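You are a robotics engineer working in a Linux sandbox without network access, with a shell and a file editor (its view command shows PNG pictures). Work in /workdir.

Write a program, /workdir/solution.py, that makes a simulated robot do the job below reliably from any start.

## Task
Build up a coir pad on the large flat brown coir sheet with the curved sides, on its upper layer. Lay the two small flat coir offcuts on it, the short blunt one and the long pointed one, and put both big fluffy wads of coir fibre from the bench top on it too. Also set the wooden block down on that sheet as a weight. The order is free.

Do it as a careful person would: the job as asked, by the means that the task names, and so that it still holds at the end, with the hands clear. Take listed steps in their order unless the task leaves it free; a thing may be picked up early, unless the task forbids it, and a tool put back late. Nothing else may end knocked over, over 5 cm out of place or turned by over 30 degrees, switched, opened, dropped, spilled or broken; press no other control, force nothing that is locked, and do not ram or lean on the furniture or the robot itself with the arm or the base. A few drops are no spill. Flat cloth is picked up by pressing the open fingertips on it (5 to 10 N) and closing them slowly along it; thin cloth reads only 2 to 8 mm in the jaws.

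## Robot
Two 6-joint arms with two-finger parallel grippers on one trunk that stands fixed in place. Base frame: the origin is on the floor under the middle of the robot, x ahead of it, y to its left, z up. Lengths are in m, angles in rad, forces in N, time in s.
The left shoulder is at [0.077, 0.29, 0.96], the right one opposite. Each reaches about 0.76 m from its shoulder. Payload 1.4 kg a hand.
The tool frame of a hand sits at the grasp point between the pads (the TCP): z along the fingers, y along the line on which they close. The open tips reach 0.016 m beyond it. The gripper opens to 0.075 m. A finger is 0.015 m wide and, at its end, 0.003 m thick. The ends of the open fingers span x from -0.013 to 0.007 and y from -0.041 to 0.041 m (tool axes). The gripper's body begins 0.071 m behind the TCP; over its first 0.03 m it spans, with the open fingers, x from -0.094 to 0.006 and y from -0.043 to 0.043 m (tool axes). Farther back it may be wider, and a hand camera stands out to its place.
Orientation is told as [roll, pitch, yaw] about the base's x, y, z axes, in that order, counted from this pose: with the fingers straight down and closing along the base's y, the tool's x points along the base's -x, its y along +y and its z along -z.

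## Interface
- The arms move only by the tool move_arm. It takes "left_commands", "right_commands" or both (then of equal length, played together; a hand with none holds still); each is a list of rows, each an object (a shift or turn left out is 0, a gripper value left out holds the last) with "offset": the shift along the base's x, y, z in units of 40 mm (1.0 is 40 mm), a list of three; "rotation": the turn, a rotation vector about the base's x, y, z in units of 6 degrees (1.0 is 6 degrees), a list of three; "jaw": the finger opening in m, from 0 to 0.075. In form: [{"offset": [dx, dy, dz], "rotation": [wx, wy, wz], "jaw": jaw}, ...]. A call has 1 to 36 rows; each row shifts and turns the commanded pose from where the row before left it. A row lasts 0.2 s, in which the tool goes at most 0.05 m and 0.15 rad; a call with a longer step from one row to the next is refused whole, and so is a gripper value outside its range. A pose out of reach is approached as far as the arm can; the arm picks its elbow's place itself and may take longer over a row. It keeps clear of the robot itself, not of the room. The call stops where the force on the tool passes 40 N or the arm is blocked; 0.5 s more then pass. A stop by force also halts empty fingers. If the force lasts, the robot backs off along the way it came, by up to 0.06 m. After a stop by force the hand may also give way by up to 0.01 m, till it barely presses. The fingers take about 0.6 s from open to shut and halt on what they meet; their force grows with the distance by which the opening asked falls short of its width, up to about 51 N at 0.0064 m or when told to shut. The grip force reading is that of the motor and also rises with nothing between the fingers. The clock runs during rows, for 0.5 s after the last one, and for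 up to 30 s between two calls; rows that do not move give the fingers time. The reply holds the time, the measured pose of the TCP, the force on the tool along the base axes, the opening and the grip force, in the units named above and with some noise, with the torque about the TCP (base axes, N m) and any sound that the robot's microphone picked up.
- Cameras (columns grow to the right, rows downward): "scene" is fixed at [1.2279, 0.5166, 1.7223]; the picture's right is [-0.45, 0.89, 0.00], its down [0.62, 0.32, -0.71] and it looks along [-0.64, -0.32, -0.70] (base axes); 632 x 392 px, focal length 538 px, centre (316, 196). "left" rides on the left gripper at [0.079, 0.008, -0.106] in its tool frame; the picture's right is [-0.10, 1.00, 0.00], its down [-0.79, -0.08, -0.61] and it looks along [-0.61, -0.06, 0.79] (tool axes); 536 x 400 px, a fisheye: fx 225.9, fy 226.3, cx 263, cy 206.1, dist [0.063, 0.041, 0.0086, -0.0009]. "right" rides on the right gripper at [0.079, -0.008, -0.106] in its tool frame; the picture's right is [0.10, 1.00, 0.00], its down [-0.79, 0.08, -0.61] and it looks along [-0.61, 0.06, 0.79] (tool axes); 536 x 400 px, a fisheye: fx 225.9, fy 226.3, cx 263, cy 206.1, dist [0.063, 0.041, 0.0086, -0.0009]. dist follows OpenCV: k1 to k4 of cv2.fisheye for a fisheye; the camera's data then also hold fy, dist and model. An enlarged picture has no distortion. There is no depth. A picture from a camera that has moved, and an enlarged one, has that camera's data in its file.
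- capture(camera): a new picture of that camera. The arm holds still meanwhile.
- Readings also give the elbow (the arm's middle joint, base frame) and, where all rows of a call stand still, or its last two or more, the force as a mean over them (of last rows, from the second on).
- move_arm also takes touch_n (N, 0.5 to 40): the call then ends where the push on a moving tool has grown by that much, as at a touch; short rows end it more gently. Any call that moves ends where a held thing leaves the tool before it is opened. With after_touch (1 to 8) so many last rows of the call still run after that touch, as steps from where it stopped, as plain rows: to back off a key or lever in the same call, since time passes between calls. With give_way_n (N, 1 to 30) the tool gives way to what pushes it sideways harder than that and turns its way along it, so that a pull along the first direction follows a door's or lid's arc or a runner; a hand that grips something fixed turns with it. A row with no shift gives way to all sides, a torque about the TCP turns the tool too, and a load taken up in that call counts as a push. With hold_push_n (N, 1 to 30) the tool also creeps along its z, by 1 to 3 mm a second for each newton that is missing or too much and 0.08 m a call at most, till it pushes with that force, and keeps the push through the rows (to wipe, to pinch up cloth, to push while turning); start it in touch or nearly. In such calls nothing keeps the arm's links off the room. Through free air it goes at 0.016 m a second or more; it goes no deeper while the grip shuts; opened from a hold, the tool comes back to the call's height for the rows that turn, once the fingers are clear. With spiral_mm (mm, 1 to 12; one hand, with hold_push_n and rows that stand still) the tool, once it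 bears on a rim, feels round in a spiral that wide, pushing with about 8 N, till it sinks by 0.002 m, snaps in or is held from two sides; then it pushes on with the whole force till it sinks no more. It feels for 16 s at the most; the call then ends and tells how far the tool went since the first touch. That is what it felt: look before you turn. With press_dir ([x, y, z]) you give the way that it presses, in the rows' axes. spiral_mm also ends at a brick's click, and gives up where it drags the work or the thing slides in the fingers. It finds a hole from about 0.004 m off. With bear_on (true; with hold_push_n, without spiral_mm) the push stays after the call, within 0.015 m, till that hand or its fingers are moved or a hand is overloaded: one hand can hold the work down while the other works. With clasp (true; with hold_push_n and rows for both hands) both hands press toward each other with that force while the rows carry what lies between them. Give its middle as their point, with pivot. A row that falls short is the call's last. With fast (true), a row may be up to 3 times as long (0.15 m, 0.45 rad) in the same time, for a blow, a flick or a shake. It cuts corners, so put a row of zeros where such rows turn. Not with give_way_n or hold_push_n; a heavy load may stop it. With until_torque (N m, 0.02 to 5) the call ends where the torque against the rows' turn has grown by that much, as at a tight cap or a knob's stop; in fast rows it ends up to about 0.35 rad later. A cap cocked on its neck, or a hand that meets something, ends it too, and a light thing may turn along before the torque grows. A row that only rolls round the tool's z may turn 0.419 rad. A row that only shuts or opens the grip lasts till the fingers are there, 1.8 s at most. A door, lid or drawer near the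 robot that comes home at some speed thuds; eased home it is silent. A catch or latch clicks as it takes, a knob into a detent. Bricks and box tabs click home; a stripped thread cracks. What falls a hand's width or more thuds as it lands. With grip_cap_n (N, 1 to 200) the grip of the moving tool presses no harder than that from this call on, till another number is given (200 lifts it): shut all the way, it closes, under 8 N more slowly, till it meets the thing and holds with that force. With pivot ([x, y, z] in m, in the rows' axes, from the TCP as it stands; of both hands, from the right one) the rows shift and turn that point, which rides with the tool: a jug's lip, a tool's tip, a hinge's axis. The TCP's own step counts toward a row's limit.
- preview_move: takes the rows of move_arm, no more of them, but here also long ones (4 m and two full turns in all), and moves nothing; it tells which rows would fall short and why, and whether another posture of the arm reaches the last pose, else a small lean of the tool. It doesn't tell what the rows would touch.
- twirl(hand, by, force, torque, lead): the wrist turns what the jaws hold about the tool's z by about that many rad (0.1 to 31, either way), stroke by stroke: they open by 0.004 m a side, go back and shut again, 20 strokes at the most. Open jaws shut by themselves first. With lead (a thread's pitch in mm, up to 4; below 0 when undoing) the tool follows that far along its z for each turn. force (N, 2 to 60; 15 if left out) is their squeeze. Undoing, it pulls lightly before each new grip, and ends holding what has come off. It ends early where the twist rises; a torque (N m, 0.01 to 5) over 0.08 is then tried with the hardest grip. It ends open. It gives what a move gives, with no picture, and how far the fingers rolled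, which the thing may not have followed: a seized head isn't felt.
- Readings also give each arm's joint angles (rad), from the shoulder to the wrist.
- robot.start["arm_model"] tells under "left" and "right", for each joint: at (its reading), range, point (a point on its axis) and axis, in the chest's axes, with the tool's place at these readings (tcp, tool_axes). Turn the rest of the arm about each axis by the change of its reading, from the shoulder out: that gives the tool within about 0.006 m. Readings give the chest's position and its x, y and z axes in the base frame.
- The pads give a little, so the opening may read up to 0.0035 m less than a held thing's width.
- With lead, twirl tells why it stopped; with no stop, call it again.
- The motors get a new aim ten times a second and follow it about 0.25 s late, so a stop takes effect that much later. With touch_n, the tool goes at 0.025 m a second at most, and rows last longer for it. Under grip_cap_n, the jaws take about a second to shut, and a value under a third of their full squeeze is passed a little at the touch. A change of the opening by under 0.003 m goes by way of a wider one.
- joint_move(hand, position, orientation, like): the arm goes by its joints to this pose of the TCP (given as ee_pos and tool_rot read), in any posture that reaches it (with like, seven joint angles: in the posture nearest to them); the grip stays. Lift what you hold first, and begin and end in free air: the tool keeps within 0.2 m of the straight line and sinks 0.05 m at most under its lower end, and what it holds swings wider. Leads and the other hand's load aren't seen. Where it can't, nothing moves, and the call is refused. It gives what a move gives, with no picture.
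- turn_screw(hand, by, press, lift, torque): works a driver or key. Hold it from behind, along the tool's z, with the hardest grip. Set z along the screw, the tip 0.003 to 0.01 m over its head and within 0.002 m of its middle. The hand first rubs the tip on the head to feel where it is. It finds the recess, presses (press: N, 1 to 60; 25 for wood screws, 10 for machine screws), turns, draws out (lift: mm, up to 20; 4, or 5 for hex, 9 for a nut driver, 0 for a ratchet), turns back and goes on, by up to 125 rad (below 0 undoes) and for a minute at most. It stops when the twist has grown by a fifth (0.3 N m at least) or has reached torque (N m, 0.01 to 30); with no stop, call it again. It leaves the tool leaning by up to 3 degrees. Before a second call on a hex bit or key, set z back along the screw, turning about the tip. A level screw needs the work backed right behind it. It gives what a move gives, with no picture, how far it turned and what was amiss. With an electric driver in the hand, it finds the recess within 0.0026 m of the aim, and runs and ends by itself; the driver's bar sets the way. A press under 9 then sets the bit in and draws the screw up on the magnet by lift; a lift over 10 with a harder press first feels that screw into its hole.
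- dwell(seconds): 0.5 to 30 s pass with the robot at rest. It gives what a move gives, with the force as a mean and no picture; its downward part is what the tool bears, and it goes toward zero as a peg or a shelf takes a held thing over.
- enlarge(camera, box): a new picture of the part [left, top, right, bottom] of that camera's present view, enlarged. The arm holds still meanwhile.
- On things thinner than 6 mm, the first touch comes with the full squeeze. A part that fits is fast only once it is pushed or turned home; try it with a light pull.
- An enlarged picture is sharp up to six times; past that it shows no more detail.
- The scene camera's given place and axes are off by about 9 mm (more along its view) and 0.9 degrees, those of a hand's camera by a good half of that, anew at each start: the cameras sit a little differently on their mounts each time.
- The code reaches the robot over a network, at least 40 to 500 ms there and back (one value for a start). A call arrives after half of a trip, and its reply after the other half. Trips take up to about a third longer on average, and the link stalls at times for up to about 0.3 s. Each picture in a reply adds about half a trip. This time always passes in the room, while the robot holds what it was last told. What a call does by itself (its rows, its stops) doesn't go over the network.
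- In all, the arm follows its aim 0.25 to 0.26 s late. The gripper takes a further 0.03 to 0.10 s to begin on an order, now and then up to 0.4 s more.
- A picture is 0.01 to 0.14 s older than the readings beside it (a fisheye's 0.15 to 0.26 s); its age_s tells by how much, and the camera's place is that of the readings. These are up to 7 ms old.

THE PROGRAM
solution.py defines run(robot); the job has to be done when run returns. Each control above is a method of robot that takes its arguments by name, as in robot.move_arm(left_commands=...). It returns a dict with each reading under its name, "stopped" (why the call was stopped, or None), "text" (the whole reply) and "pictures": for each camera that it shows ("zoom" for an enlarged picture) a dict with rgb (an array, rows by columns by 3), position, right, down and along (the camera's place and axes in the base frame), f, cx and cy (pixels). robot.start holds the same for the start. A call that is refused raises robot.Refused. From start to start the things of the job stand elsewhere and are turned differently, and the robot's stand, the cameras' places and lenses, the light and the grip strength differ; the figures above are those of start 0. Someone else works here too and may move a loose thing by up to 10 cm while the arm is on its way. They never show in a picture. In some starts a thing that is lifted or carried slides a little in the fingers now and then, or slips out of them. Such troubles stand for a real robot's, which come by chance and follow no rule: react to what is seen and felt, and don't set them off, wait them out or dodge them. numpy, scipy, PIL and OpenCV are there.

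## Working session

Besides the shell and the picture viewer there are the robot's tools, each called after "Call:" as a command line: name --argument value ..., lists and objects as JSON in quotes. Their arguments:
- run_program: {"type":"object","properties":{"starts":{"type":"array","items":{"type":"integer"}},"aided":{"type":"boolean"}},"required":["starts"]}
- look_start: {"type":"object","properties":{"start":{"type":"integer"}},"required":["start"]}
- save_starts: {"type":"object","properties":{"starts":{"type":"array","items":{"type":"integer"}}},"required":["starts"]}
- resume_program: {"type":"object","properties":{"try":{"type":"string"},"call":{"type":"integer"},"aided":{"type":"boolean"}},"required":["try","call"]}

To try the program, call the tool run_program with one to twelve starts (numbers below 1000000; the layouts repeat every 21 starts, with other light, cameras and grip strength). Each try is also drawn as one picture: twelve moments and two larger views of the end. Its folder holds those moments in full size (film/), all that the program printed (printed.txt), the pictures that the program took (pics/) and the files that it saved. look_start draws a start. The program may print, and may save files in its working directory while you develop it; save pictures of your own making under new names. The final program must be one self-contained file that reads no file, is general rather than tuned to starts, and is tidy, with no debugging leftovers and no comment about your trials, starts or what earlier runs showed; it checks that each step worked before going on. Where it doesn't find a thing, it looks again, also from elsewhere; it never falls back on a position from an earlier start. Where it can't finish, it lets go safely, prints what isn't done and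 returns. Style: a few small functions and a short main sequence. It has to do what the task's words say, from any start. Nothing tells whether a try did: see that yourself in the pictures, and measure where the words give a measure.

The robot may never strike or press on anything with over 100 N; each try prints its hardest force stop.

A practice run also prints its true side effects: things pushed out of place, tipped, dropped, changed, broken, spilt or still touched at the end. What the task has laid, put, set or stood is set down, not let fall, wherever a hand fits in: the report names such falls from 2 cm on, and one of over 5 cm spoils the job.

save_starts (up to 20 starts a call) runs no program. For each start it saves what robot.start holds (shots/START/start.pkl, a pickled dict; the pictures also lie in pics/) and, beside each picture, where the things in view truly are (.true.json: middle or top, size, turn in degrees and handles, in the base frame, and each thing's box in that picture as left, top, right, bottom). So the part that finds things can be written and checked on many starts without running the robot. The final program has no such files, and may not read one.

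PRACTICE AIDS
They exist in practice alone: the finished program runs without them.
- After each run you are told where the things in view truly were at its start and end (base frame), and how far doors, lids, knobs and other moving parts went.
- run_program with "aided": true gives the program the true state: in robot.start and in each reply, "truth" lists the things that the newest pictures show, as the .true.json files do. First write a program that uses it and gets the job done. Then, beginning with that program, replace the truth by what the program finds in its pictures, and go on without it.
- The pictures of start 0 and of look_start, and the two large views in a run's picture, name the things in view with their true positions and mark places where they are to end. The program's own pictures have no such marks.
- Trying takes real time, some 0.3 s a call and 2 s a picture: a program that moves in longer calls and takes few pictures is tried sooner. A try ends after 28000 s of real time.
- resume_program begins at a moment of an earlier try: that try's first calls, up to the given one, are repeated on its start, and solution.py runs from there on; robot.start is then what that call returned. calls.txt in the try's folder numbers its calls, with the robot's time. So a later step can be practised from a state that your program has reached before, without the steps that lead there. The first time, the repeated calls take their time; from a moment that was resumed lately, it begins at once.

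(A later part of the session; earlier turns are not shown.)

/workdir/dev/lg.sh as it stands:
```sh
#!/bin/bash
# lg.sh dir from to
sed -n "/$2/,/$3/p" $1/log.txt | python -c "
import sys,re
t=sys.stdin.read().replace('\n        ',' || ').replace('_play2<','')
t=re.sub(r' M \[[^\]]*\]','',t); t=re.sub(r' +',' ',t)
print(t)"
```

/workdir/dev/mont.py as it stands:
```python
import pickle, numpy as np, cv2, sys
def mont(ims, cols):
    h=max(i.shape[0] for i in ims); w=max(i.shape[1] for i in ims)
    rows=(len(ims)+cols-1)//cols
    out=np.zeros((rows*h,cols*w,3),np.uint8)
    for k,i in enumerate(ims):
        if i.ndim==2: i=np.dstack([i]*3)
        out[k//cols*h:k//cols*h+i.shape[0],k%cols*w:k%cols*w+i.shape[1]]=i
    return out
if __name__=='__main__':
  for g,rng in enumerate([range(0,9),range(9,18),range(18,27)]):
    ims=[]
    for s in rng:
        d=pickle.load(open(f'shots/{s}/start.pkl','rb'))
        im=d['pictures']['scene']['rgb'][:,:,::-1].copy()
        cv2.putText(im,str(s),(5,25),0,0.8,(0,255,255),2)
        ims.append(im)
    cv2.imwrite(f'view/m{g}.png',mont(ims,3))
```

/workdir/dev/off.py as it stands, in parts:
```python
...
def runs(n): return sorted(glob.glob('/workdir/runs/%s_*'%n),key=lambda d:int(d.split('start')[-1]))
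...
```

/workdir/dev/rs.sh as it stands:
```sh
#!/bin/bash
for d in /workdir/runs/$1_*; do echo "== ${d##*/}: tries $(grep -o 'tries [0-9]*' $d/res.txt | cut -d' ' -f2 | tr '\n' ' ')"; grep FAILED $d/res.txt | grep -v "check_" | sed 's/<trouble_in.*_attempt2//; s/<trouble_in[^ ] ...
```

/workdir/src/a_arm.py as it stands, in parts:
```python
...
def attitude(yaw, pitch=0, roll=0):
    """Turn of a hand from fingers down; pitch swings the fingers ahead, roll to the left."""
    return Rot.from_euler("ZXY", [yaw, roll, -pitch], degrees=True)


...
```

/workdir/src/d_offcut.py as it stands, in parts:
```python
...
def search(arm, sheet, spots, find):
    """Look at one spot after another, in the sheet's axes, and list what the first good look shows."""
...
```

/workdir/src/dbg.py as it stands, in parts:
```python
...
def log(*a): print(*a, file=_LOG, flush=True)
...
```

Call:
run_program --starts '[58,61,15,133,150,104,103,124,131,108,21,16]' --aided true

```text
start 58: the program ran to its end; ended at 349 s after 213 calls; force stops 0; side effects: none; picture: runs/035_start58/film.png
truly, at the start (base frame, m): narrow coir offcut middle [0.38, -0.3, 0.751], its own corners [[0.338, -0.296, 0.751], [0.35, -0.327, 0.751], [0.418, -0.303, 0.751], [0.414, -0.276, 0.751]], 100% lying open; pale coir ply middle [0.415, -0.079, 0.752], its own corners [[0.246, -0.015, 0.752], [0.249, -0.114, 0.752], [0.582, -0.176, 0.752], [0.587, 0.007, 0.752]], 100% lying open; pointed coir offcut middle [0.267, -0.232, 0.751], its own corners [[0.189, -0.234, 0.751], [0.189, -0.24, 0.751], [0.347, -0.233, 0.751], [0.342, -0.204, 0.751]], 100% lying open; coir wad middle [0.383, 0.113, 0.77]; coir wad middle [0.551, 0.132, 0.763]; wooden pressing block middle [0.466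, 0.346, 0.77], turned -60.0 degrees; long coir sheet middle [0.425, -0.079, 0.751], its own corners [[0.226, -0.014, 0.751], [0.228, -0.114, 0.751], [0.622, -0.176, 0.751], [0.629, 0.004, 0.751]], 100% lying open; sponge middle [0.7, -0.117, 0.766]
truly, at the end (base frame, m): narrow coir offcut middle [0.27, -0.041, 0.761], its own corners [[0.271, -0.076, 0.753], [0.297, -0.056, 0.757], [0.272, -0.009, 0.751], [0.245, -0.012, 0.757]], 100% lying open; pale coir ply middle [0.413, -0.079, 0.752], its own corners [[0.245, -0.015, 0.752], [0.247, -0.114, 0.752], [0.58, -0.177, 0.752], [0.586, 0.006, 0.752]], 100% lying open; pointed coir offcut middle [0.402, -0.126, 0.757], its own corners [[0.333, -0.094, 0.753], [0.33, -0.098, 0.753], [0.467, -0.161, 0.768], [0.475, -0.133, 0.769]], 100% lying open; coir wad middle [0.33, -0.062, 0.774]; coir wad middle [0.53, -0.096, 0.765]; wooden pressing block middle [0.434, -0.072, 0.773], turned -80.0 degrees; stapler arm middle [0.345, 0.548, 0.788], turned to -0.0 degrees (shut 0.0, open 5.0); black stapler middle [0.345, 0.55, 0.77], turned -82.0 degrees; plywood glue board middle [0.52, 0.535, 0.754], turned -90.0 degrees; wooden stirring stick middle [0.51, 0.635, 0.753], turned 2.0 degrees; long coir sheet middle [0.423, -0.079, 0.751], its own corners [[0.225, -0.014, 0.751], [0.226, -0.114, 0.751], [0.62, -0.177, 0.751], [0.627, 0.003, 0.751]], 100% lying open; kitchen scale middle [0.43, 0.76, 0.759], turned 90.0 degrees
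truly, parts that move: stapler arm turns from 0 (shut) to 5 (open) degrees: -0 at the start, -0 to -0 on the way, -0 at the end

start 61: the program ran to its end; ended at 351 s after 225 calls; force stops 0; side effects: none; picture: runs/035_start61/film.png
truly, at the start (base frame, m): narrow coir offcut middle [0.48, -0.3, 0.751], its own corners [[0.438, -0.296, 0.751], [0.45, -0.327, 0.751], [0.518, -0.303, 0.751], [0.514, -0.276, 0.751]], 100% lying open; pale coir ply middle [0.515, -0.079, 0.752], its own corners [[0.346, -0.015, 0.752], [0.349, -0.114, 0.752], [0.682, -0.176, 0.752], [0.687, 0.007, 0.752]], 100% lying open; pointed coir offcut middle [0.367, -0.232, 0.751], its own corners [[0.289, -0.234, 0.751], [0.289, -0.24, 0.751], [0.447, -0.233, 0.751], [0.442, -0.204, 0.751]], 100% lying open; coir wad middle [0.483, 0.113, 0.77]; coir wad middle [0.651, 0.132, 0.763]; wooden pressing block middle [0.558, 0.373, 0.77], turned 89.0 degrees; long coir sheet middle [0.525, -0.079, 0.751], its own corners [[0.326, -0.014, 0.751], [0.328, -0.114, 0.751], [0.722, -0.176, 0.751], [0.729, 0.004, 0.751]], 100% lying open
truly, at the end (base frame, m): narrow coir offcut middle [0.389, -0.092, 0.757], its own corners [[0.376, -0.129, 0.754], [0.409, -0.124, 0.755], [0.399, -0.058, 0.754], [0.372, -0.058, 0.755]], 100% lying open; pale coir ply middle [0.512, -0.089, 0.752], its own corners [[0.338, -0.043, 0.752], [0.35, -0.141, 0.752], [0.688, -0.17, 0.752], [0.675, 0.014, 0.752]], 100% lying open; pointed coir offcut middle [0.529, -0.156, 0.758], its own corners [[0.455, -0.151, 0.756], [0.454, -0.157, 0.756], [0.602, -0.165, 0.754], [0.6, -0.136, 0.753]], 100% lying open; coir wad middle [0.452, -0.079, 0.772]; coir wad middle [0.644, -0.077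, 0.765]; wooden pressing block middle [0.547, -0.087, 0.772], turned 105.0 degrees; stapler arm middle [0.445, 0.548, 0.788], turned to -0.0 degrees (shut 0.0, open 5.0); black stapler middle [0.445, 0.55, 0.77], turned -82.0 degrees; plywood glue board middle [0.62, 0.535, 0.754], turned -90.0 degrees
truly, parts that move: stapler arm turns from 0 (shut) to 5 (open) degrees: -0 at the start, -0 to -0 on the way, -0 at the end

start 15: the program ran to its end; ended at 373 s after 237 calls; force stops 0; side effects: none; picture: runs/035_start15/film.png
truly, at the start (base frame, m): narrow coir offcut middle [0.38, -0.3, 0.751], its own corners [[0.338, -0.296, 0.751], [0.35, -0.327, 0.751], [0.418, -0.303, 0.751], [0.414, -0.276, 0.751]], 100% lying open; pale coir ply middle [0.415, -0.079, 0.752], its own corners [[0.246, -0.015, 0.752], [0.249, -0.114, 0.752], [0.582, -0.176, 0.752], [0.587, 0.007, 0.752]], 100% lying open; pointed coir offcut middle [0.267, -0.232, 0.751], its own corners [[0.189, -0.234, 0.751], [0.189, -0.24, 0.751], [0.347, -0.233, 0.751], [0.342, -0.204, 0.751]], 100% lying open; coir wad middle [0.383, 0.113, 0.77]; coir wad middle [0.551, 0.132, 0.763]; wooden pressing block middle [0.591, 0.273, 0.77], turned 85.0 degrees; long coir sheet middle [0.425, -0.079, 0.751], its own corners [[0.226, -0.014, 0.751], [0.228, -0.114, 0.751], [0.622, -0.176, 0.751], [0.629, 0.004, 0.751]], 100% lying open; stapler arm middle [0.345, 0.548, 0.788], turned to -0.0 degrees (shut 0.0, open 5.0)
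truly, at the end (base frame, m): narrow coir offcut middle [0.258, -0.05, 0.758], its own corners [[0.247, -0.089, 0.755], [0.279, -0.082, 0.754], [0.269, -0.015, 0.753], [0.242, -0.013, 0.758]], 100% lying open; pale coir ply middle [0.41, -0.081, 0.752], its own corners [[0.242, -0.017, 0.752], [0.244, -0.116, 0.752], [0.577, -0.179, 0.752], [0.583, 0.005, 0.752]], 100% lying open; pointed coir offcut middle [0.385, -0.131, 0.758], its own corners [[0.317, -0.1, 0.753], [0.314, -0.105, 0.753], [0.451, -0.164, 0.755], [0.459, -0.135, 0.756]], 100% lying open; coir wad middle [0.321, -0.062, 0.773]; coir wad middle [0.531, -0.095, 0.765]; wooden pressing block middle [0.429, -0.069, 0.772], turned -80.0 degrees; stapler arm middle [0.345, 0.548, 0.788], turned to -0.0 degrees (shut 0.0, open 5.0); black stapler middle [0.345, 0.55, 0.77], turned -82.0 degrees; plywood glue board middle [0.52, 0.535, 0.754], turned -90.0 degrees; wooden stirring stick middle [0.51, 0.635, 0.753], turned 2.0 degrees; long coir sheet middle [0.42, -0.081, 0.751], its own corners [[0.222, -0.016, 0.751], [0.223, -0.116, 0.751], [0.617, -0.179, 0.751], [0.624, 0.001, 0.751]], 100% lying open; kitchen scale middle [0.43, 0.76, 0.759], turned 90.0 degrees
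truly, parts that move: stapler arm turns from 0 (shut) to 5 (open) degrees: -0 at the start, -0 to -0 on the way, -0 at the end

start 133: the program ran to its end; ended at 495 s after 265 calls; force stops 0; side effects: none; picture: runs/035_start133/film.png
truly, at the start (base frame, m): narrow coir offcut middle [0.48, -0.25, 0.751], its own corners [[0.438, -0.246, 0.751], [0.45, -0.277, 0.751], [0.518, -0.253, 0.751], [0.514, -0.226, 0.751]], 100% lying open; pale coir ply middle [0.515, -0.029, 0.752], its own corners [[0.346, 0.035, 0.752], [0.349, -0.064, 0.752], [0.682, -0.126, 0.752], [0.687, 0.057, 0.752]], 100% lying open; pointed coir offcut middle [0.367, -0.182, 0.751], its own corners [[0.289, -0.184, 0.751], [0.289, -0.19, 0.751], [0.447, -0.183, 0.751], [0.442, -0.154, 0.751]], 100% lying open; coir wad middle [0.483, 0.163, 0.77]; coir wad middle [0.651, 0.182, 0.763]; wooden pressing block middle [0.669, 0.301, 0.77], turned 47.0 degrees; long coir sheet middle [0.525, -0.029, 0.751], its own corners [[0.326, 0.036, 0.751], [0.328, -0.064, 0.751], [0.722, -0.126, 0.751], [0.729, 0.054, 0.751]], 100% lying open
truly, at the end (base frame, m): narrow coir offcut middle [0.391, -0.025, 0.757], its own corners [[0.376, -0.062, 0.754], [0.41, -0.058, 0.754], [0.404, 0.008, 0.755], [0.377, 0.01, 0.756]], 100% lying open; pale coir ply middle [0.517, -0.033, 0.752], its own corners [[0.348, 0.028, 0.752], [0.352, -0.071, 0.752], [0.686, -0.128, 0.752], [0.688, 0.056, 0.752]], 100% lying open; pointed coir offcut middle [0.512, -0.084, 0.758], its own corners [[0.447, -0.049, 0.753], [0.444, -0.054, 0.753], [0.573, -0.12, 0.755], [0.583, -0.092, 0.754]], 100% lying open; coir wad middle [0.447, -0.013, 0.773]; coir wad middle [0.631, -0.045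, 0.765]; wooden pressing block middle [0.543, -0.019, 0.772], turned -79.0 degrees; stapler arm middle [0.445, 0.598, 0.788], turned to -0.0 degrees (shut 0.0, open 5.0); black stapler middle [0.445, 0.6, 0.77], turned -82.0 degrees; plywood glue board middle [0.62, 0.585, 0.754], turned -90.0 degrees
truly, parts that move: stapler arm turns from 0 (shut) to 5 (open) degrees: -0 at the start, -0 to -0 on the way, -0 at the end

start 150: the program ran to its end; ended at 338 s after 211 calls; force stops 0; side effects: none; picture: runs/035_start150/film.png
truly, at the start (base frame, m): narrow coir offcut middle [0.43, -0.3, 0.751], its own corners [[0.388, -0.296, 0.751], [0.4, -0.327, 0.751], [0.468, -0.303, 0.751], [0.464, -0.276, 0.751]], 100% lying open; pale coir ply middle [0.465, -0.079, 0.752], its own corners [[0.296, -0.015, 0.752], [0.299, -0.114, 0.752], [0.632, -0.176, 0.752], [0.637, 0.007, 0.752]], 100% lying open; pointed coir offcut middle [0.317, -0.232, 0.751], its own corners [[0.239, -0.234, 0.751], [0.239, -0.24, 0.751], [0.397, -0.233, 0.751], [0.392, -0.204, 0.751]], 100% lying open; coir wad middle [0.433, 0.113, 0.77]; coir wad middle [0.601, 0.132, 0.763]; wooden pressing block middle [0.632, 0.28, 0.77], turned 106.0 degrees; long coir sheet middle [0.475, -0.079, 0.751], its own corners [[0.276, -0.014, 0.751], [0.278, -0.114, 0.751], [0.672, -0.176, 0.751], [0.679, 0.004, 0.751]], 100% lying open; stapler arm middle [0.395, 0.548, 0.788], turned to -0.0 degrees (shut 0.0, open 5.0)
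truly, at the end (base frame, m): narrow coir offcut middle [0.324, -0.072, 0.757], its own corners [[0.311, -0.109, 0.755], [0.344, -0.104, 0.755], [0.335, -0.038, 0.755], [0.308, -0.037, 0.756]], 100% lying open; pale coir ply middle [0.46, -0.083, 0.752], its own corners [[0.291, -0.023, 0.752], [0.295, -0.122, 0.752], [0.629, -0.178, 0.752], [0.631, 0.006, 0.752]], 100% lying open; pointed coir offcut middle [0.444, -0.126, 0.755], its own corners [[0.373, -0.095, 0.753], [0.37, -0.099, 0.753], [0.511, -0.162, 0.762], [0.521, -0.133, 0.761]], 100% lying open; coir wad middle [0.377, -0.059, 0.774]; coir wad middle [0.57, -0.092, 0.765]; wooden pressing block middle [0.477, -0.078, 0.773], turned 100.0 degrees; stapler arm middle [0.395, 0.548, 0.788], turned to -0.0 degrees (shut 0.0, open 5.0); black stapler middle [0.395, 0.55, 0.77], turned -82.0 degrees; plywood glue board middle [0.57, 0.535, 0.754], turned -90.0 degrees; wooden stirring stick middle [0.56, 0.635, 0.753], turned 2.0 degrees; long coir sheet middle [0.471, -0.083, 0.751], its own corners [[0.271, -0.022, 0.751], [0.274, -0.122, 0.751], [0.669, -0.177, 0.751], [0.673, 0.004, 0.751]], 100% lying open
truly, parts that move: stapler arm turns from 0 (shut) to 5 (open) degrees: -0 at the start, -0 to -0 on the way, -0 at the end

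start 104: the program ran to its end; ended at 371 s after 225 calls; force stops 0; side effects: none; picture: runs/035_start104/film.png
truly, at the start (base frame, m): narrow coir offcut middle [0.38, -0.3, 0.751], its own corners [[0.338, -0.296, 0.751], [0.35, -0.327, 0.751], [0.418, -0.303, 0.751], [0.414, -0.276, 0.751]], 100% lying open; pale coir ply middle [0.415, -0.079, 0.752], its own corners [[0.246, -0.015, 0.752], [0.249, -0.114, 0.752], [0.582, -0.176, 0.752], [0.587, 0.007, 0.752]], 100% lying open; pointed coir offcut middle [0.267, -0.232, 0.751], its own corners [[0.189, -0.234, 0.751], [0.189, -0.24, 0.751], [0.347, -0.233, 0.751], [0.342, -0.204, 0.751]], 100% lying open; coir wad middle [0.383, 0.113, 0.77]; coir wad middle [0.551, 0.132, 0.763]; wooden pressing block middle [0.382, 0.316, 0.77], turned -8.0 degrees; long coir sheet middle [0.425, -0.079, 0.751], its own corners [[0.226, -0.014, 0.751], [0.228, -0.114, 0.751], [0.622, -0.176, 0.751], [0.629, 0.004, 0.751]], 100% lying open; stapler arm middle [0.345, 0.548, 0.788], turned to -0.0 degrees (shut 0.0, open 5.0)
truly, at the end (base frame, m): narrow coir offcut middle [0.28, -0.067, 0.76], its own corners [[0.269, -0.102, 0.753], [0.302, -0.095, 0.756], [0.292, -0.037, 0.753], [0.265, -0.034, 0.753]], 100% lying open; pale coir ply middle [0.416, -0.08, 0.752], its own corners [[0.248, -0.016, 0.752], [0.25, -0.115, 0.752], [0.582, -0.178, 0.752], [0.589, 0.005, 0.752]], 100% lying open; pointed coir offcut middle [0.396, -0.136, 0.759], its own corners [[0.327, -0.107, 0.761], [0.324, -0.111, 0.761], [0.462, -0.168, 0.755], [0.469, -0.139, 0.755]], 100% lying open; coir wad middle [0.342, -0.049, 0.772]; coir wad middle [0.538, -0.088, 0.765]; wooden pressing block middle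 [0.441, -0.074, 0.772], turned -80.0 degrees; stapler arm middle [0.345, 0.548, 0.788], turned to -0.0 degrees (shut 0.0, open 5.0); black stapler middle [0.345, 0.55, 0.77], turned -82.0 degrees; plywood glue board middle [0.52, 0.535, 0.754], turned -90.0 degrees; wooden stirring stick middle [0.51, 0.635, 0.753], turned 2.0 degrees; long coir sheet middle [0.426, -0.08, 0.751], its own corners [[0.228, -0.015, 0.751], [0.229, -0.115, 0.751], [0.622, -0.179, 0.751], [0.63, 0.002, 0.751]], 100% lying open; kitchen scale middle [0.43, 0.76, 0.759], turned 90.0 degrees
truly, parts that move: stapler arm turns from 0 (shut) to 5 (open) degrees: -0 at the start, -0 to -0 on the way, -0 at the end

start 103: the program ran to its end; ended at 422 s after 252 calls; force stops 0; side effects: none; picture: runs/035_start103/film.png
truly, at the start (base frame, m): narrow coir offcut middle [0.48, -0.3, 0.751], its own corners [[0.438, -0.296, 0.751], [0.45, -0.327, 0.751], [0.518, -0.303, 0.751], [0.514, -0.276, 0.751]], 100% lying open; pale coir ply middle [0.515, -0.079, 0.752], its own corners [[0.346, -0.015, 0.752], [0.349, -0.114, 0.752], [0.682, -0.176, 0.752], [0.687, 0.007, 0.752]], 100% lying open; pointed coir offcut middle [0.367, -0.232, 0.751], its own corners [[0.289, -0.234, 0.751], [0.289, -0.24, 0.751], [0.447, -0.233, 0.751], [0.442, -0.204, 0.751]], 100% lying open; coir wad middle [0.483, 0.113, 0.77]; coir wad middle [0.651, 0.132, 0.763]; wooden pressing block middle [0.558, 0.373, 0.77], turned 89.0 degrees; long coir sheet middle [0.525, -0.079, 0.751], its own corners [[0.326, -0.014, 0.751], [0.328, -0.114, 0.751], [0.722, -0.176, 0.751], [0.729, 0.004, 0.751]], 100% lying open; stapler arm middle [0.445, 0.548, 0.788], turned to -0.0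 degrees (shut 0.0, open 5.0); black stapler middle [0.445, 0.55, 0.77], turned -82.0 degrees
truly, at the end (base frame, m): narrow coir offcut middle [0.388, -0.086, 0.757], its own corners [[0.376, -0.123, 0.756], [0.409, -0.117, 0.755], [0.398, -0.052, 0.754], [0.371, -0.052, 0.755]], 100% lying open; pale coir ply middle [0.516, -0.089, 0.752], its own corners [[0.343, -0.037, 0.752], [0.352, -0.135, 0.752], [0.689, -0.175, 0.752], [0.682, 0.009, 0.752]], 100% lying open; pointed coir offcut middle [0.53, -0.154, 0.758], its own corners [[0.457, -0.146, 0.753], [0.455, -0.152, 0.753], [0.599, -0.167, 0.754], [0.599, -0.137, 0.754]], 100% lying open; coir wad middle [0.441, -0.085, 0.772]; coir wad middle [0.638, -0.086, 0.765]; wooden pressing block middle [0.544, -0.085, 0.772], turned 103.0 degrees; stapler arm middle [0.445, 0.548, 0.788], turned to -0.0 degrees (shut 0.0, open 5.0); black stapler middle [0.445, 0.55, 0.77], turned -82.0 degrees; plywood glue board middle [0.62, 0.535, 0.754], turned -90.0 degrees
truly, parts that move: stapler arm turns from 0 (shut) to 5 (open) degrees: -0 at the start, -0 to -0 on the way, -0 at the end

start 124: the program ran to its end; ended at 477 s after 221 calls; force stops 0; side effects: none; picture: runs/035_start124/film.png
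truly, at the start (base frame, m): narrow coir offcut middle [0.48, -0.3, 0.751], its own corners [[0.438, -0.296, 0.751], [0.45, -0.327, 0.751], [0.518, -0.303, 0.751], [0.514, -0.276, 0.751]], 100% lying open; pale coir ply middle [0.515, -0.079, 0.752], its own corners [[0.346, -0.015, 0.752], [0.349, -0.114, 0.752], [0.682, -0.176, 0.752], [0.687, 0.007, 0.752]], 100% lying open; pointed coir offcut middle [0.367, -0.232, 0.751], its own corners [[0.289, -0.234, 0.751], [0.289, -0.24, 0.751], [0.447, -0.233, 0.751], [0.442, -0.204, 0.751]], 100% lying open; coir wad middle [0.483, 0.113, 0.77]; coir wad middle [0.651, 0.132, 0.763]; wooden pressing block middle [0.558, 0.373, 0.77], turned 89.0 degrees; long coir sheet middle [0.525, -0.079, 0.751], its own corners [[0.326, -0.014, 0.751], [0.328, -0.114, 0.751], [0.722, -0.176, 0.751], [0.729, 0.004, 0.751]], 100% lying open
truly, at the end (base frame, m): narrow coir offcut middle [0.386, -0.079, 0.757], its own corners [[0.378, -0.118, 0.756], [0.41, -0.109, 0.755], [0.392, -0.044, 0.755], [0.365, -0.047, 0.757]], 100% lying open; pale coir ply middle [0.514, -0.09, 0.752], its own corners [[0.343, -0.032, 0.752], [0.349, -0.131, 0.752], [0.684, -0.181, 0.752], [0.683, 0.002, 0.752]], 100% lying open; pointed coir offcut middle [0.521, -0.142, 0.758], its own corners [[0.455, -0.112, 0.755], [0.452, -0.116, 0.755], [0.584, -0.174, 0.754], [0.592, -0.146, 0.755]], 100% lying open; coir wad middle [0.426, -0.066, 0.777]; coir wad middle [0.636, -0.092, 0.765]; wooden pressing block middle [0.524, -0.077, 0.773], turned 100.0 degrees; stapler arm middle [0.445, 0.548, 0.788], turned to -0.0 degrees (shut 0.0, open 5.0); black stapler middle [0.445, 0.55, 0.77], turned -82.0 degrees; plywood glue board middle [0.62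, 0.535, 0.754], turned -90.0 degrees
truly, parts that move: stapler arm turns from 0 (shut) to 5 (open) degrees: -0 at the start, -0 to -0 on the way, -0 at the end

start 131: the program ran to its end; ended at 419 s after 207 calls; force stops 0; side effects: none; picture: runs/035_start131/film.png
truly, at the start (base frame, m): narrow coir offcut middle [0.38, -0.3, 0.751], its own corners [[0.338, -0.296, 0.751], [0.35, -0.327, 0.751], [0.418, -0.303, 0.751], [0.414, -0.276, 0.751]], 100% lying open; pale coir ply middle [0.415, -0.079, 0.752], its own corners [[0.246, -0.015, 0.752], [0.249, -0.114, 0.752], [0.582, -0.176, 0.752], [0.587, 0.007, 0.752]], 100% lying open; pointed coir offcut middle [0.267, -0.232, 0.751], its own corners [[0.189, -0.234, 0.751], [0.189, -0.24, 0.751], [0.347, -0.233, 0.751], [0.342, -0.204, 0.751]], 100% lying open; coir wad middle [0.383, 0.113, 0.77]; coir wad middle [0.551, 0.132, 0.763]; wooden pressing block middle [0.346, 0.391, 0.77], turned 0.0 degrees; long coir sheet middle [0.425, -0.079, 0.751], its own corners [[0.226, -0.014, 0.751], [0.228, -0.114, 0.751], [0.622, -0.176, 0.751], [0.629, 0.004, 0.751]], 100% lying open; sponge middle [0.7, -0.139, 0.766]
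truly, at the end (base frame, m): narrow coir offcut middle [0.261, -0.06, 0.759], its own corners [[0.262, -0.099, 0.753], [0.29, -0.083, 0.76], [0.262, -0.024, 0.753], [0.235, -0.03, 0.753]], 100% lying open; pale coir ply middle [0.415, -0.081, 0.752], its own corners [[0.246, -0.017, 0.752], [0.249, -0.116, 0.752], [0.582, -0.178, 0.752], [0.588, 0.006, 0.752]], 100% lying open; pointed coir offcut middle [0.403, -0.118, 0.755], its own corners [[0.329, -0.098, 0.753], [0.327, -0.103, 0.754], [0.477, -0.143, 0.756], [0.482, -0.114, 0.753]], 100% lying open; coir wad middle [0.335, -0.055, 0.773]; coir wad middle [0.529, -0.092, 0.765]; wooden pressing block middle [0.434, -0.075, 0.773], turned -80.0 degrees; stapler arm middle [0.345, 0.548, 0.788], turned to -0.0 degrees (shut 0.0, open 5.0); black stapler middle [0.345, 0.55, 0.77], turned -82.0 degrees; plywood glue board middle [0.52, 0.535, 0.754], turned -90.0 degrees; wooden stirring stick middle [0.51, 0.635, 0.753], turned 2.0 degrees; long coir sheet middle [0.426, -0.08, 0.751], its own corners [[0.227, -0.016, 0.751], [0.228, -0.116, 0.751], [0.622, -0.177, 0.751], [0.629, 0.003, 0.751]], 100% lying open; kitchen scale middle [0.43, 0.76, 0.759], turned 90.0 degrees
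truly, parts that move: stapler arm turns from 0 (shut) to 5 (open) degrees: -0 at the start, -0 to -0 on the way, -0 at the end

start 108: the program ran to its end; ended at 369 s after 211 calls; force stops 0; side effects: none; picture: runs/035_start108/film.png
truly, at the start (base frame, m): narrow coir offcut middle [0.43, -0.3, 0.751], its own corners [[0.388, -0.296, 0.751], [0.4, -0.327, 0.751], [0.468, -0.303, 0.751], [0.464, -0.276, 0.751]], 100% lying open; pale coir ply middle [0.465, -0.079, 0.752], its own corners [[0.296, -0.015, 0.752], [0.299, -0.114, 0.752], [0.632, -0.176, 0.752], [0.637, 0.007, 0.752]], 100% lying open; pointed coir offcut middle [0.317, -0.232, 0.751], its own corners [[0.239, -0.234, 0.751], [0.239, -0.24, 0.751], [0.397, -0.233, 0.751], [0.392, -0.204, 0.751]], 100% lying open; coir wad middle [0.433, 0.113, 0.77]; coir wad middle [0.601, 0.132, 0.763]; wooden pressing block middle [0.632, 0.28, 0.77], turned 106.0 degrees; long coir sheet middle [0.475, -0.079, 0.751], its own corners [[0.276, -0.014, 0.751], [0.278, -0.114, 0.751], [0.672, -0.176, 0.751], [0.679, 0.004, 0.751]], 100% lying open
truly, at the end (base frame, m): narrow coir offcut middle [0.319, -0.076, 0.761], its own corners [[0.299, -0.102, 0.753], [0.332, -0.106, 0.753], [0.334, -0.046, 0.754], [0.307, -0.042, 0.753]], 99% lying open; pale coir ply middle [0.462, -0.084, 0.752], its own corners [[0.293, -0.022, 0.752], [0.297, -0.121, 0.752], [0.63, -0.179, 0.752], [0.634, 0.005, 0.752]], 100% lying open; pointed coir offcut middle [0.444, -0.128, 0.756], its own corners [[0.374, -0.097, 0.753], [0.371, -0.101, 0.754], [0.511, -0.164, 0.766], [0.519, -0.135, 0.767]], 100% lying open; coir wad middle [0.388, -0.06, 0.774]; coir wad middle [0.586, -0.093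, 0.765]; wooden pressing block middle [0.484, -0.072, 0.773], turned 99.0 degrees; stapler arm middle [0.395, 0.548, 0.788], turned to -0.0 degrees (shut 0.0, open 5.0); black stapler middle [0.395, 0.55, 0.77], turned -82.0 degrees; plywood glue board middle [0.57, 0.535, 0.754], turned -90.0 degrees; wooden stirring stick middle [0.56, 0.635, 0.753], turned 2.0 degrees; long coir sheet middle [0.473, -0.083, 0.751], its own corners [[0.273, -0.021, 0.751], [0.276, -0.121, 0.751], [0.67, -0.178, 0.751], [0.675, 0.002, 0.751]], 100% lying open
truly, parts that move: stapler arm turns from 0 (shut) to 5 (open) degrees: -0 at the start, -0 to -0 on the way, -0 at the end

start 21: the program ran to its end; ended at 418 s after 247 calls; force stops 0; side effects: none; picture: runs/035_start21/film.png
truly, at the start (base frame, m): narrow coir offcut middle [0.48, -0.25, 0.751], its own corners [[0.438, -0.246, 0.751], [0.45, -0.277, 0.751], [0.518, -0.253, 0.751], [0.514, -0.226, 0.751]], 100% lying open; pale coir ply middle [0.515, -0.029, 0.752], its own corners [[0.346, 0.035, 0.752], [0.349, -0.064, 0.752], [0.682, -0.126, 0.752], [0.687, 0.057, 0.752]], 100% lying open; pointed coir offcut middle [0.367, -0.182, 0.751], its own corners [[0.289, -0.184, 0.751], [0.289, -0.19, 0.751], [0.447, -0.183, 0.751], [0.442, -0.154, 0.751]], 100% lying open; coir wad middle [0.483, 0.163, 0.77]; coir wad middle [0.651, 0.182, 0.763]; wooden pressing block middle [0.641, 0.409, 0.77], turned -167.0 degrees; long coir sheet middle [0.525, -0.029, 0.751], its own corners [[0.326, 0.036, 0.751], [0.328, -0.064, 0.751], [0.722, -0.126, 0.751], [0.729, 0.054, 0.751]], 100% lying open
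truly, at the end (base frame, m): narrow coir offcut middle [0.377, -0.028, 0.757], its own corners [[0.361, -0.064, 0.755], [0.394, -0.062, 0.755], [0.391, 0.005, 0.755], [0.364, 0.008, 0.755]], 100% lying open; pale coir ply middle [0.513, -0.033, 0.752], its own corners [[0.344, 0.029, 0.752], [0.348, -0.07, 0.752], [0.681, -0.128, 0.752], [0.685, 0.056, 0.752]], 100% lying open; pointed coir offcut middle [0.506, -0.077, 0.756], its own corners [[0.433, -0.055, 0.753], [0.431, -0.059, 0.754], [0.577, -0.105, 0.761], [0.583, -0.075, 0.762]], 100% lying open; coir wad middle [0.44, -0.01, 0.773]; coir wad middle [0.642, -0.04, 0.765]; wooden pressing block middle [0.535, -0.016, 0.773], turned 102.0 degrees; stapler arm middle [0.445, 0.598, 0.788], turned to -0.0 degrees (shut 0.0, open 5.0); black stapler middle [0.445, 0.6, 0.77], turned -82.0 degrees; plywood glue board middle [0.62, 0.585, 0.754], turned -90.0 degrees
truly, parts that move: stapler arm turns from 0 (shut) to 5 (open) degrees: -0 at the start, -0 to -0 on the way, -0 at the end

start 16: the program ran to its end; ended at 365 s after 214 calls; force stops 0; side effects: none; picture: runs/035_start16/film.png
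truly, at the start (base frame, m): narrow coir offcut middle [0.38, -0.3, 0.751], its own corners [[0.338, -0.296, 0.751], [0.35, -0.327, 0.751], [0.418, -0.303, 0.751], [0.414, -0.276, 0.751]], 100% lying open; pale coir ply middle [0.415, -0.079, 0.752], its own corners [[0.246, -0.015, 0.752], [0.249, -0.114, 0.752], [0.582, -0.176, 0.752], [0.587, 0.007, 0.752]], 100% lying open; pointed coir offcut middle [0.267, -0.232, 0.751], its own corners [[0.189, -0.234, 0.751], [0.189, -0.24, 0.751], [0.347, -0.233, 0.751], [0.342, -0.204, 0.751]], 100% lying open; coir wad middle [0.383, 0.113, 0.77]; coir wad middle [0.551, 0.132, 0.763]; wooden pressing block middle [0.466, 0.346, 0.77], turned -60.0 degrees; long coir sheet middle [0.425, -0.079, 0.751], its own corners [[0.226, -0.014, 0.751], [0.228, -0.114, 0.751], [0.622, -0.176, 0.751], [0.629, 0.004, 0.751]], 100% lying open; stapler arm middle [0.345, 0.548, 0.788], turned to -0.0 degrees (shut 0.0, open 5.0); black stapler middle [0.345, 0.55, 0.77], turned -82.0 degrees; plywood glue board middle [0.52, 0.535, 0.754], turned -90.0 degrees; sponge middle [0.7, -0.117, 0.766]
truly, at the end (base frame, m): narrow coir offcut middle [0.28, -0.07, 0.757], its own corners [[0.266, -0.107, 0.755], [0.299, -0.102, 0.755], [0.291, -0.036, 0.755], [0.264, -0.035, 0.755]], 100% lying open; pale coir ply middle [0.411, -0.081, 0.752], its own corners [[0.243, -0.016, 0.752], [0.245, -0.115, 0.752], [0.577, -0.18, 0.752], [0.584, 0.004, 0.752]], 100% lying open; pointed coir offcut middle [0.394, -0.13, 0.756], its own corners [[0.321, -0.108, 0.755], [0.319, -0.113, 0.755], [0.465, -0.158, 0.762], [0.471, -0.129, 0.763]], 100% lying open; coir wad middle [0.33, -0.057, 0.773]; coir wad middle [0.54, -0.088, 0.765]; wooden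 pressing block middle [0.435, -0.072, 0.773], turned -81.0 degrees; stapler arm middle [0.345, 0.548, 0.788], turned to -0.0 degrees (shut 0.0, open 5.0); black stapler middle [0.345, 0.55, 0.77], turned -82.0 degrees; plywood glue board middle [0.52, 0.535, 0.754], turned -90.0 degrees; wooden stirring stick middle [0.51, 0.635, 0.753], turned 2.0 degrees; long coir sheet middle [0.421, -0.081, 0.751], its own corners [[0.223, -0.015, 0.751], [0.224, -0.115, 0.751], [0.617, -0.18, 0.751], [0.625, 0.0, 0.751]], 100% lying open; kitchen scale middle [0.43, 0.76, 0.759], turned 90.0 degrees
truly, parts that move: stapler arm turns from 0 (shut) to 5 (open) degrees: -0 at the start, -0 to -0 on the way, -0 at the end
```

```bash
cd /workdir; dev/rs.sh 035 | grep -v "leaning<first_good"
```

```text
== 035_start103: tries 2 1 1 1 1 1 
   FAILED p7 check<grip<_grip2<pinch<lay_offcut it is not in the fingers
   ply 516,-89 4 | poi 10,-66,6 1.00 | nar -127,12,5 1.00 | wad -75,9,20 | wad 122,-5,13 | blo 28,2,20 y103 t0
== 035_start104: tries 1 1 1 1 2 1 
   FAILED p30 block_offset<set_block it is no longer where it was
   ply 416,-80 -0 | poi -20,-56,7 1.00 | nar -136,13,8 1.00 | wad -74,31,20 | wad 122,-8,13 | blo 25,6,20 y-80 t0
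== 035_start108: tries 1 1 1 1 1 1 
   ply 462,-84 1 | poi -19,-44,4 1.00 | nar -143,10,9 0.99 | wad -74,25,22 | wad 124,-11,13 | blo 22,12,21 y99 t1
== 035_start124: tries 1 1 1 1 1 1 
   ply 514,-90 2 | poi 5,-52,6 1.00 | nar -128,16,5 1.00 | wad -87,27,25 | wad 122,-6,13 | blo 10,13,21 y100 t1
== 035_start131: tries 1 1 1 1 1 1 
   ply 415,-81 0 | poi -12,-37,3 1.00 | nar -154,21,7 1.00 | wad -80,26,21 | wad 114,-11,13 | blo 19,6,21 y-80 t1
== 035_start133: tries 1 2 1 1 1 1 
   FAILED p10 check<grip<_grip2<pinch<lay_offcut it is not in the fingers
   ply 517,-33 1 | poi -6,-51,6 1.00 | nar -126,10,5 1.00 | wad -70,21,21 | wad 114,-14,13 | blo 26,14,20 y-79 t0
== 035_start15: tries 1 1 1 1 2 1 
   FAILED p29 move<via<travel<set_block the left hand did not get to its place
   ply 410,-81 -0 | poi -25,-50,6 1.00 | nar -152,31,6 1.00 | wad -89,19,21 | wad 121,-14,13 | blo 19,12,20 y-80 t0
== 035_start150: tries 1 1 1 1 1 1 
   ply 460,-83 1 | poi -17,-43,3 1.00 | nar -136,14,5 1.00 | wad -83,26,22 | wad 110,-11,13 | blo 17,5,21 y100 t1
== 035_start16: tries 1 1 1 1 1 1 
   ply 411,-81 -0 | poi -17,-49,4 1.00 | nar -131,10,5 1.00 | wad -81,23,21 | wad 129,-6,13 | blo 24,9,21 y-81 t1
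== 035_start21: tries 2 1 1 1 1 1 
   FAILED p7 level_fingertips<pinch<lay_offcut the fingertips did not both come to bear
   ply 513,-33 1 | poi -8,-44,4 1.00 | nar -136,7,5 1.00 | wad -73,24,21 | wad 129,-9,13 | blo 22,17,21 y102 t1
== 035_start58: tries 1 1 1 1 1 1 
   ply 413,-79 -0 | poi -11,-47,5 1.00 | nar -143,38,9 1.00 | wad -83,17,22 | wad 117,-17,13 | blo 21,7,21 y-80 t1
== 035_start61: tries 1 1 1 1 1 1 
   ply 512,-89 6 | poi 10,-68,6 1.00 | nar -123,9,5 1.00 | wad -59,16,20 | wad 133,-1,13 | blo 35,-2,20 y105 t0
```

```bash
cd /workdir; dev/lg.sh runs/035_start15 'picture 28 ' 'picture 33 ' | cut -c1-230 | sed 's/|| ply [^|]*//; s/ F \[[^]]*\]//; s/<trouble_in[^ ]*//' | head -24;  sed -n '/picture 7 /,/picture 8 /p' runs/035_start21/log.txt | grep "^r" | cut -d' ' -f4- | cut -c1-130 | head -19
```

```text
picture 28 _picture2<look<search
l move<travel<look 6 t 295.6 558,283,919 [-62.5 7.8 -3.7] g 0.0745 0.0 | wooden p 591,273,770 low 750 0
picture 29 _picture2<look<home_in
l move<via<travel 26 t 302.8 629,267,867 [ 91.3 -12.5 -23. ] g 0.0745 0.0 | wooden p 591,273,770 low 750 0
l move<via<travel 2 t 303.9 552,273,829 [ 90.6 4.2 -25.6] g 0.0745 0.0 | wooden p 591,273,770 low 750 0
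## FAILED p29 move<via<travel<set_block the left hand did not get to its place
l release<_release2<let_go 8 t 306.1 549,274,839 [ 90.6 4.2 -25.6] g 0.0745 0.0 | wooden p 591,273,770 low 750 0
l move<via<rise 2 t 307.1 549,274,861 [ 90.5 1.1 -25.2] g 0.0745 0.1 | wooden p 591,273,770 low 750 0
l move<travel<look 28 t 313.1 387,-55,966 [-79.2 4.1 -10.1] g 0.0745 0.1 REACH | coir wad 321,-62,773 low 766 
l move<travel<look 2 t 314.4 357,-54,959 [-89.9 4.8 -5.9] g 0.0745 0.1 | coir wad 321,-62,773 low 766 
picture 30 _picture2<look<view_sheet
## FAILED p30 check_block it is not to be seen on the sheet
l move<travel<look 14 t 319.5 486,320,997 [-90.3 1.5 -3. ] g 0.0745 0.1 | wooden p 591,273,770 low 750 0
picture 31 _picture2<look<search
l move<travel<look 5 t 322.5 550,282,921 [-62.2 6.7 -3.4] g 0.0745 0.1 | wooden p 591,273,770 low 750 0
picture 32 _picture2<look<home_in
l move<via<travel 25 t 329.7 612,268,869 [ 88.3 -8.5 -24.1] g 0.0745 0.1 | wooden p 591,273,770 low 750 0
l move<via<travel 1 t 330.6 562,273,842 [ 87.6 0.5 -25.1] g 0.0745 0.0 | wooden p 591,273,770 low 750 0
l move<travel<set_block 2 t 331.8 591,270,835 [ 86.8 -5.7 -24.1] g 0.0745 0.0 | wooden p 591,273,770 low 750 0
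l move<travel<set_block 1 t 332.6 585,270,822 [ 86.9 -4. -24.1] g 0.0745 0.0 | wooden p 591,273,770 low 750 0
l move<travel<set_block 1 t 333.5 588,270,829 [ 87.1 -4.3 -23.9] g 0.0745 0.1 | wooden p 591,273,770 low 750 0
l move<travel<set_block 1 t 334.3 588,270,823 [ 87.1 -4. -24. ] g 0.0745 0.1 | wooden p 591,273,770 low 750 0
picture 33 _picture2<block_offset<set_block

t 30.9 389,-193,807 [103.2   3.9   1. ] F [-4.1, -0.7, 0.7] M [-0.05, 0.05, -0.02] g 0.0749 0.0   
t 31.9 400,-190,783 [103.3   2.6  -0.4] F [-1.2, -0.5, 2.1] M [-0.05, 0.06, 0.02] g 0.0749 0.1   
t 32.8 394,-193,777 [103.4   3.1  -0.2] F [-2.3, -1.3, 1.0] M [-0.01, -0.01, 0.04] g 0.0749 0.1   
t 33.8 393,-193,778 [103.2   3.    0. ] F [0.0, -0.2, 0.3] M [0.02, 0.0, 0.02] g 0.0749 0.1   
t 34.8 392,-193,780 [103.2   3.4   0. ] F [-1.7, -2.2, -1.2] M [-0.01, -0.04, 0.05] g 0.0749 0.0   
t 37.6 400,-191,769 [103.2   1.8   0.2] F [-2.0, -1.5, 6.6] M [0.11, -0.13, 0.01] g 0.0749 0.1   
t 38.7 401,-191,768 [103.2   0.8   0.2] F [1.4, 0.7, 8.7] M [0.05, 0.11, 0.03] g 0.0749 0.0   
t 39.9 401,-191,768 [103.3  -0.4   0.5] F [4.4, 0.8, 9.5] M [-0.04, 0.4, 0.05] g 0.0749 0.1   
t 41.1 401,-192,768 [103.1  -1.    0.7] F [3.5, 1.7, 10.7] M [0.05, 0.4, 0.02] g 0.0749 0.0   
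t 42.3 401,-192,769 [103.1  -2.5   0.6] F [3.0, 2.4, 9.3] M [0.0, 0.39, -0.06] g 0.0749 0.0   
t 43.5 400,-192,769 [103.1  -3.5   0.3] F [-0.3, 0.6, 10.3] M [0.04, 0.33, -0.03] g 0.0749 0.1   
t 44.7 400,-192,770 [103.2  -4.5   0.3] F [2.7, 1.1, 11.1] M [0.0, 0.4, -0.03] g 0.0749 0.1   
t 45.9 400,-192,770 [103.3  -5.6   0.6] F [2.0, 1.5, 10.3] M [0.0, 0.44, 0.05] g 0.0749 0.0   
t 47.0 400,-192,771 [103.1  -6.9   0.3] F [2.2, 0.7, 11.2] M [0.02, 0.4, 0.04] g 0.0749 0.0   
t 48.2 399,-192,771 [103.3  -8.    0.3] F [3.6, 1.3, 10.2] M [0.01, 0.46, 0.08] g 0.0749 0.2   
t 49.4 399,-193,771 [103.2  -9.2   0.2] F [0.9, 0.7, 9.8] M [0.01, 0.43, 0.02] g 0.0749 0.1   
t 50.6 399,-193,772 [103.  -10.3   0. ] F [0.8, 0.8, 12.0] M [0.02, 0.46, 0.0] g 0.0749 0.1   
t 51.8 398,-193,772 [103.  -11.1  -0.1] F [-0.5, 0.6, 10.1] M [-0.05, 0.43, -0.01] g 0.0749 0.1   
t 54.2 398,-193,772 [103.  -11.1  -0.1] F [0.3, 0.7, 11.0] M [-0.06, 0.41, 0.08] g 0.0749 0.1   
```

```bash
cd /workdir/dev && cat > t17.py <<'EOF'
from off import *
import re
def parse(l):
    m=re.search(r' t [\d.]+ (\S+) \[([^\]]*)\] F \[([^\]]*)\] M \[([^\]]*)\] g (\S+)',l)
    e=np.array(m[2].split(),float); return e[1],attitude(e[0]).apply([1,0,0])@np.array(m[4].split(','),float),float(m[5])
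def level(R,M,g):
    for k in range(3,len(R)+1):
        if min(M[k-2:k])>min(M[:k])+0.8*6*g:
            M=M[:k]; mid=(min(M)+max(M))/2; n=np.flatnonzero(np.array(M[:-1])<mid)[-1]; return np.interp(mid,M[n:n+2],R[n:n+2])
    return np.nan
rows=[]
for d in sum([runs(a) for a in sys.argv[1:]],[]):
    L=[l for l in open(d+'/log.txt') if l.startswith('r ')]
    for i,l in enumerate(L):
        if 'level_fingertips' in l and 'level_fingertips' not in L[i-1]:
            j=i
            while 'level_fingertips' in L[j]: j+=1
            D=[parse(x) for x in L[i-1:j]]; R=[x[0] for x in D]; M=[x[1] for x in D]; g=D[0][2]
            k=j
            while 'press' in L[k]: k+=1
            rows.append((d[-8:].lstrip('_start'),'P' if g>0.07 else 'b',level(R[1:],M[1:],g),level(R,M,g),M[1]-M[0],parse(L[j])[0],parse(L[k])[2]*1000))
for r in rows: print('%s %s %.1f %.1f dM%.2f end%.1f g%.1f'%r,end=' | ')
EOF
python t17.py 029 030 035
```

```text
44 P 0.1 0.1 dM-0.03 end0.2 g3.6 | 44 b 0.6 0.7 dM0.05 end0.7 g3.6 | 50 P -0.2 -0.2 dM-0.07 end-0.3 g3.5 | 50 b -0.6 -0.6 dM0.01 end-0.6 g2.9 | 53 P -0.3 -0.3 dM-0.10 end-0.3 g3.0 | 53 b 0.1 0.2 dM0.07 end-0.0 g2.8 | 54 P 0.6 0.6 dM-0.11 end0.4 g2.9 | 54 b 0.2 0.2 dM0.07 end0.3 g3.0 | 58 P 0.0 0.0 dM-0.02 end0.2 g3.4 | 58 b -1.2 -1.2 dM0.01 end-1.3 g0.0 | 58 b -1.2 -1.1 dM0.10 end-1.2 g3.0 | 58 b -1.5 -1.4 dM0.05 end-1.4 g3.0 | 58 b -1.4 -1.1 dM0.12 end-1.2 g3.0 | 58 b -1.4 -1.2 dM0.08 end-1.4 g3.0 | 58 b -1.2 -1.0 dM0.07 end-0.8 g3.0 | 59 P 0.0 0.0 dM0.01 end0.1 g3.1 | 59 b -0.2 -0.2 dM0.13 end-0.5 g3.1 | 60 P -0.0 -0.0 dM-0.08 end0.1 g2.9 | 60 b 0.3 0.6 dM0.11 end0.1 g3.5 | 61 P -0.2 -0.2 dM0.06 end-0.3 g3.3 | 61 b 0.2 0.3 dM0.10 end0.1 g3.7 | 62 P 0.5 0.6 dM0.03 end0.5 g2.9 | 62 b 0.0 0.1 dM0.06 end-0.1 g0.0 | 62 b -0.8 -0.7 dM0.12 end-0.8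 g2.9 | 63 P 0.3 0.3 dM-0.16 end0.3 g3.0 | 63 b -0.5 -0.3 dM0.15 end-0.5 g1.9 | 64 P 0.6 0.6 dM-0.20 end0.5 g7.4 | 64 b -0.1 -0.1 dM0.00 end-0.2 g2.2 | 66 P 0.6 0.6 dM-0.04 end0.6 g3.0 | 66 b -0.4 -0.2 dM0.04 end-0.5 g3.7 | 67 P -0.3 -0.3 dM-0.01 end-0.5 g3.0 | 67 b -0.4 -0.3 dM0.13 end-0.5 g3.0 | 68 P 0.5 0.5 dM-0.21 end0.8 g2.9 | 68 b -0.3 -0.1 dM0.09 end-0.4 g3.6 | 70 P 0.5 0.5 dM-0.11 end0.5 g3.7 | 70 b -0.5 -0.4 dM0.07 end-0.5 g3.1 | 72 P -0.5 -0.5 dM-0.22 end-0.6 g3.6 | 72 b -0.3 -0.1 dM0.11 end-0.2 g3.2 | 15 P -0.3 -0.3 dM-0.05 end-0.3 g2.9 | 15 b 0.2 0.4 dM0.07 end0.2 g2.4 | 16 P 0.1 0.1 dM-0.04 end0.4 g3.6 | 16 b -1.2 -1.2 dM0.05 end-1.2 g3.2 | 21 P nan 0.7 dM0.25 end-11.1 g74.9 | 21 P 0.7 0.8 dM0.19 end0.6 g3.0 | 21 b -1.0 -1.0 dM-0.00 end-1.1 g3.0 | 58 P -0.1 -0.1 dM0.07 end-0.1 g6.5 | 58 b -1.1 -1.0 dM0.06 end-1.0 g2.3 | 61 P -0.4 -0.4 dM-0.00 end-0.5 g3.3 | 61 b 0.3 0.3 dM0.05 end0.4 g3.0 | 103 P 0.1 0.1 dM-0.04 end0.3 g0.0 | 103 P 0.5 0.5 dM-0.12 end0.3 g3.1 | 103 b -0.2 -0.2 dM0.06 end-0.3 g3.1 | 104 P 0.3 0.6 dM0.25 end0.7 g2.8 | 104 b 0.4 0.4 dM0.08 end0.4 g3.7 | 108 P 0.7 0.7 dM-0.14 end0.7 g3.4 | 108 b -0.4 -0.3 dM0.11 end-0.3 g2.8 | 124 P 0.3 0.3 dM-0.14 end0.3 g3.1 | 124 b -0.4 -0.4 dM-0.06 end-0.2 g3.5 | 131 P -0.3 -0.3 dM0.04 end-0.3 g3.4 | 131 b -0.1 -0.1 dM-0.04 end-0.2 g3.3 | 133 P -0.2 -0.2 dM-0.09 end-0.2 g3.1 | 133 b -0.3 -0.3 dM0.05 end-0.4 g0.0 | 133 b -1.0 -0.8 dM0.05 end-1.2 g3.2 | 150 P 0.6 0.6 dM0.02 end0.9 g2.9 | 150 b -1.1 -0.9 dM0.09 end-0.8 g2.9 | 
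```

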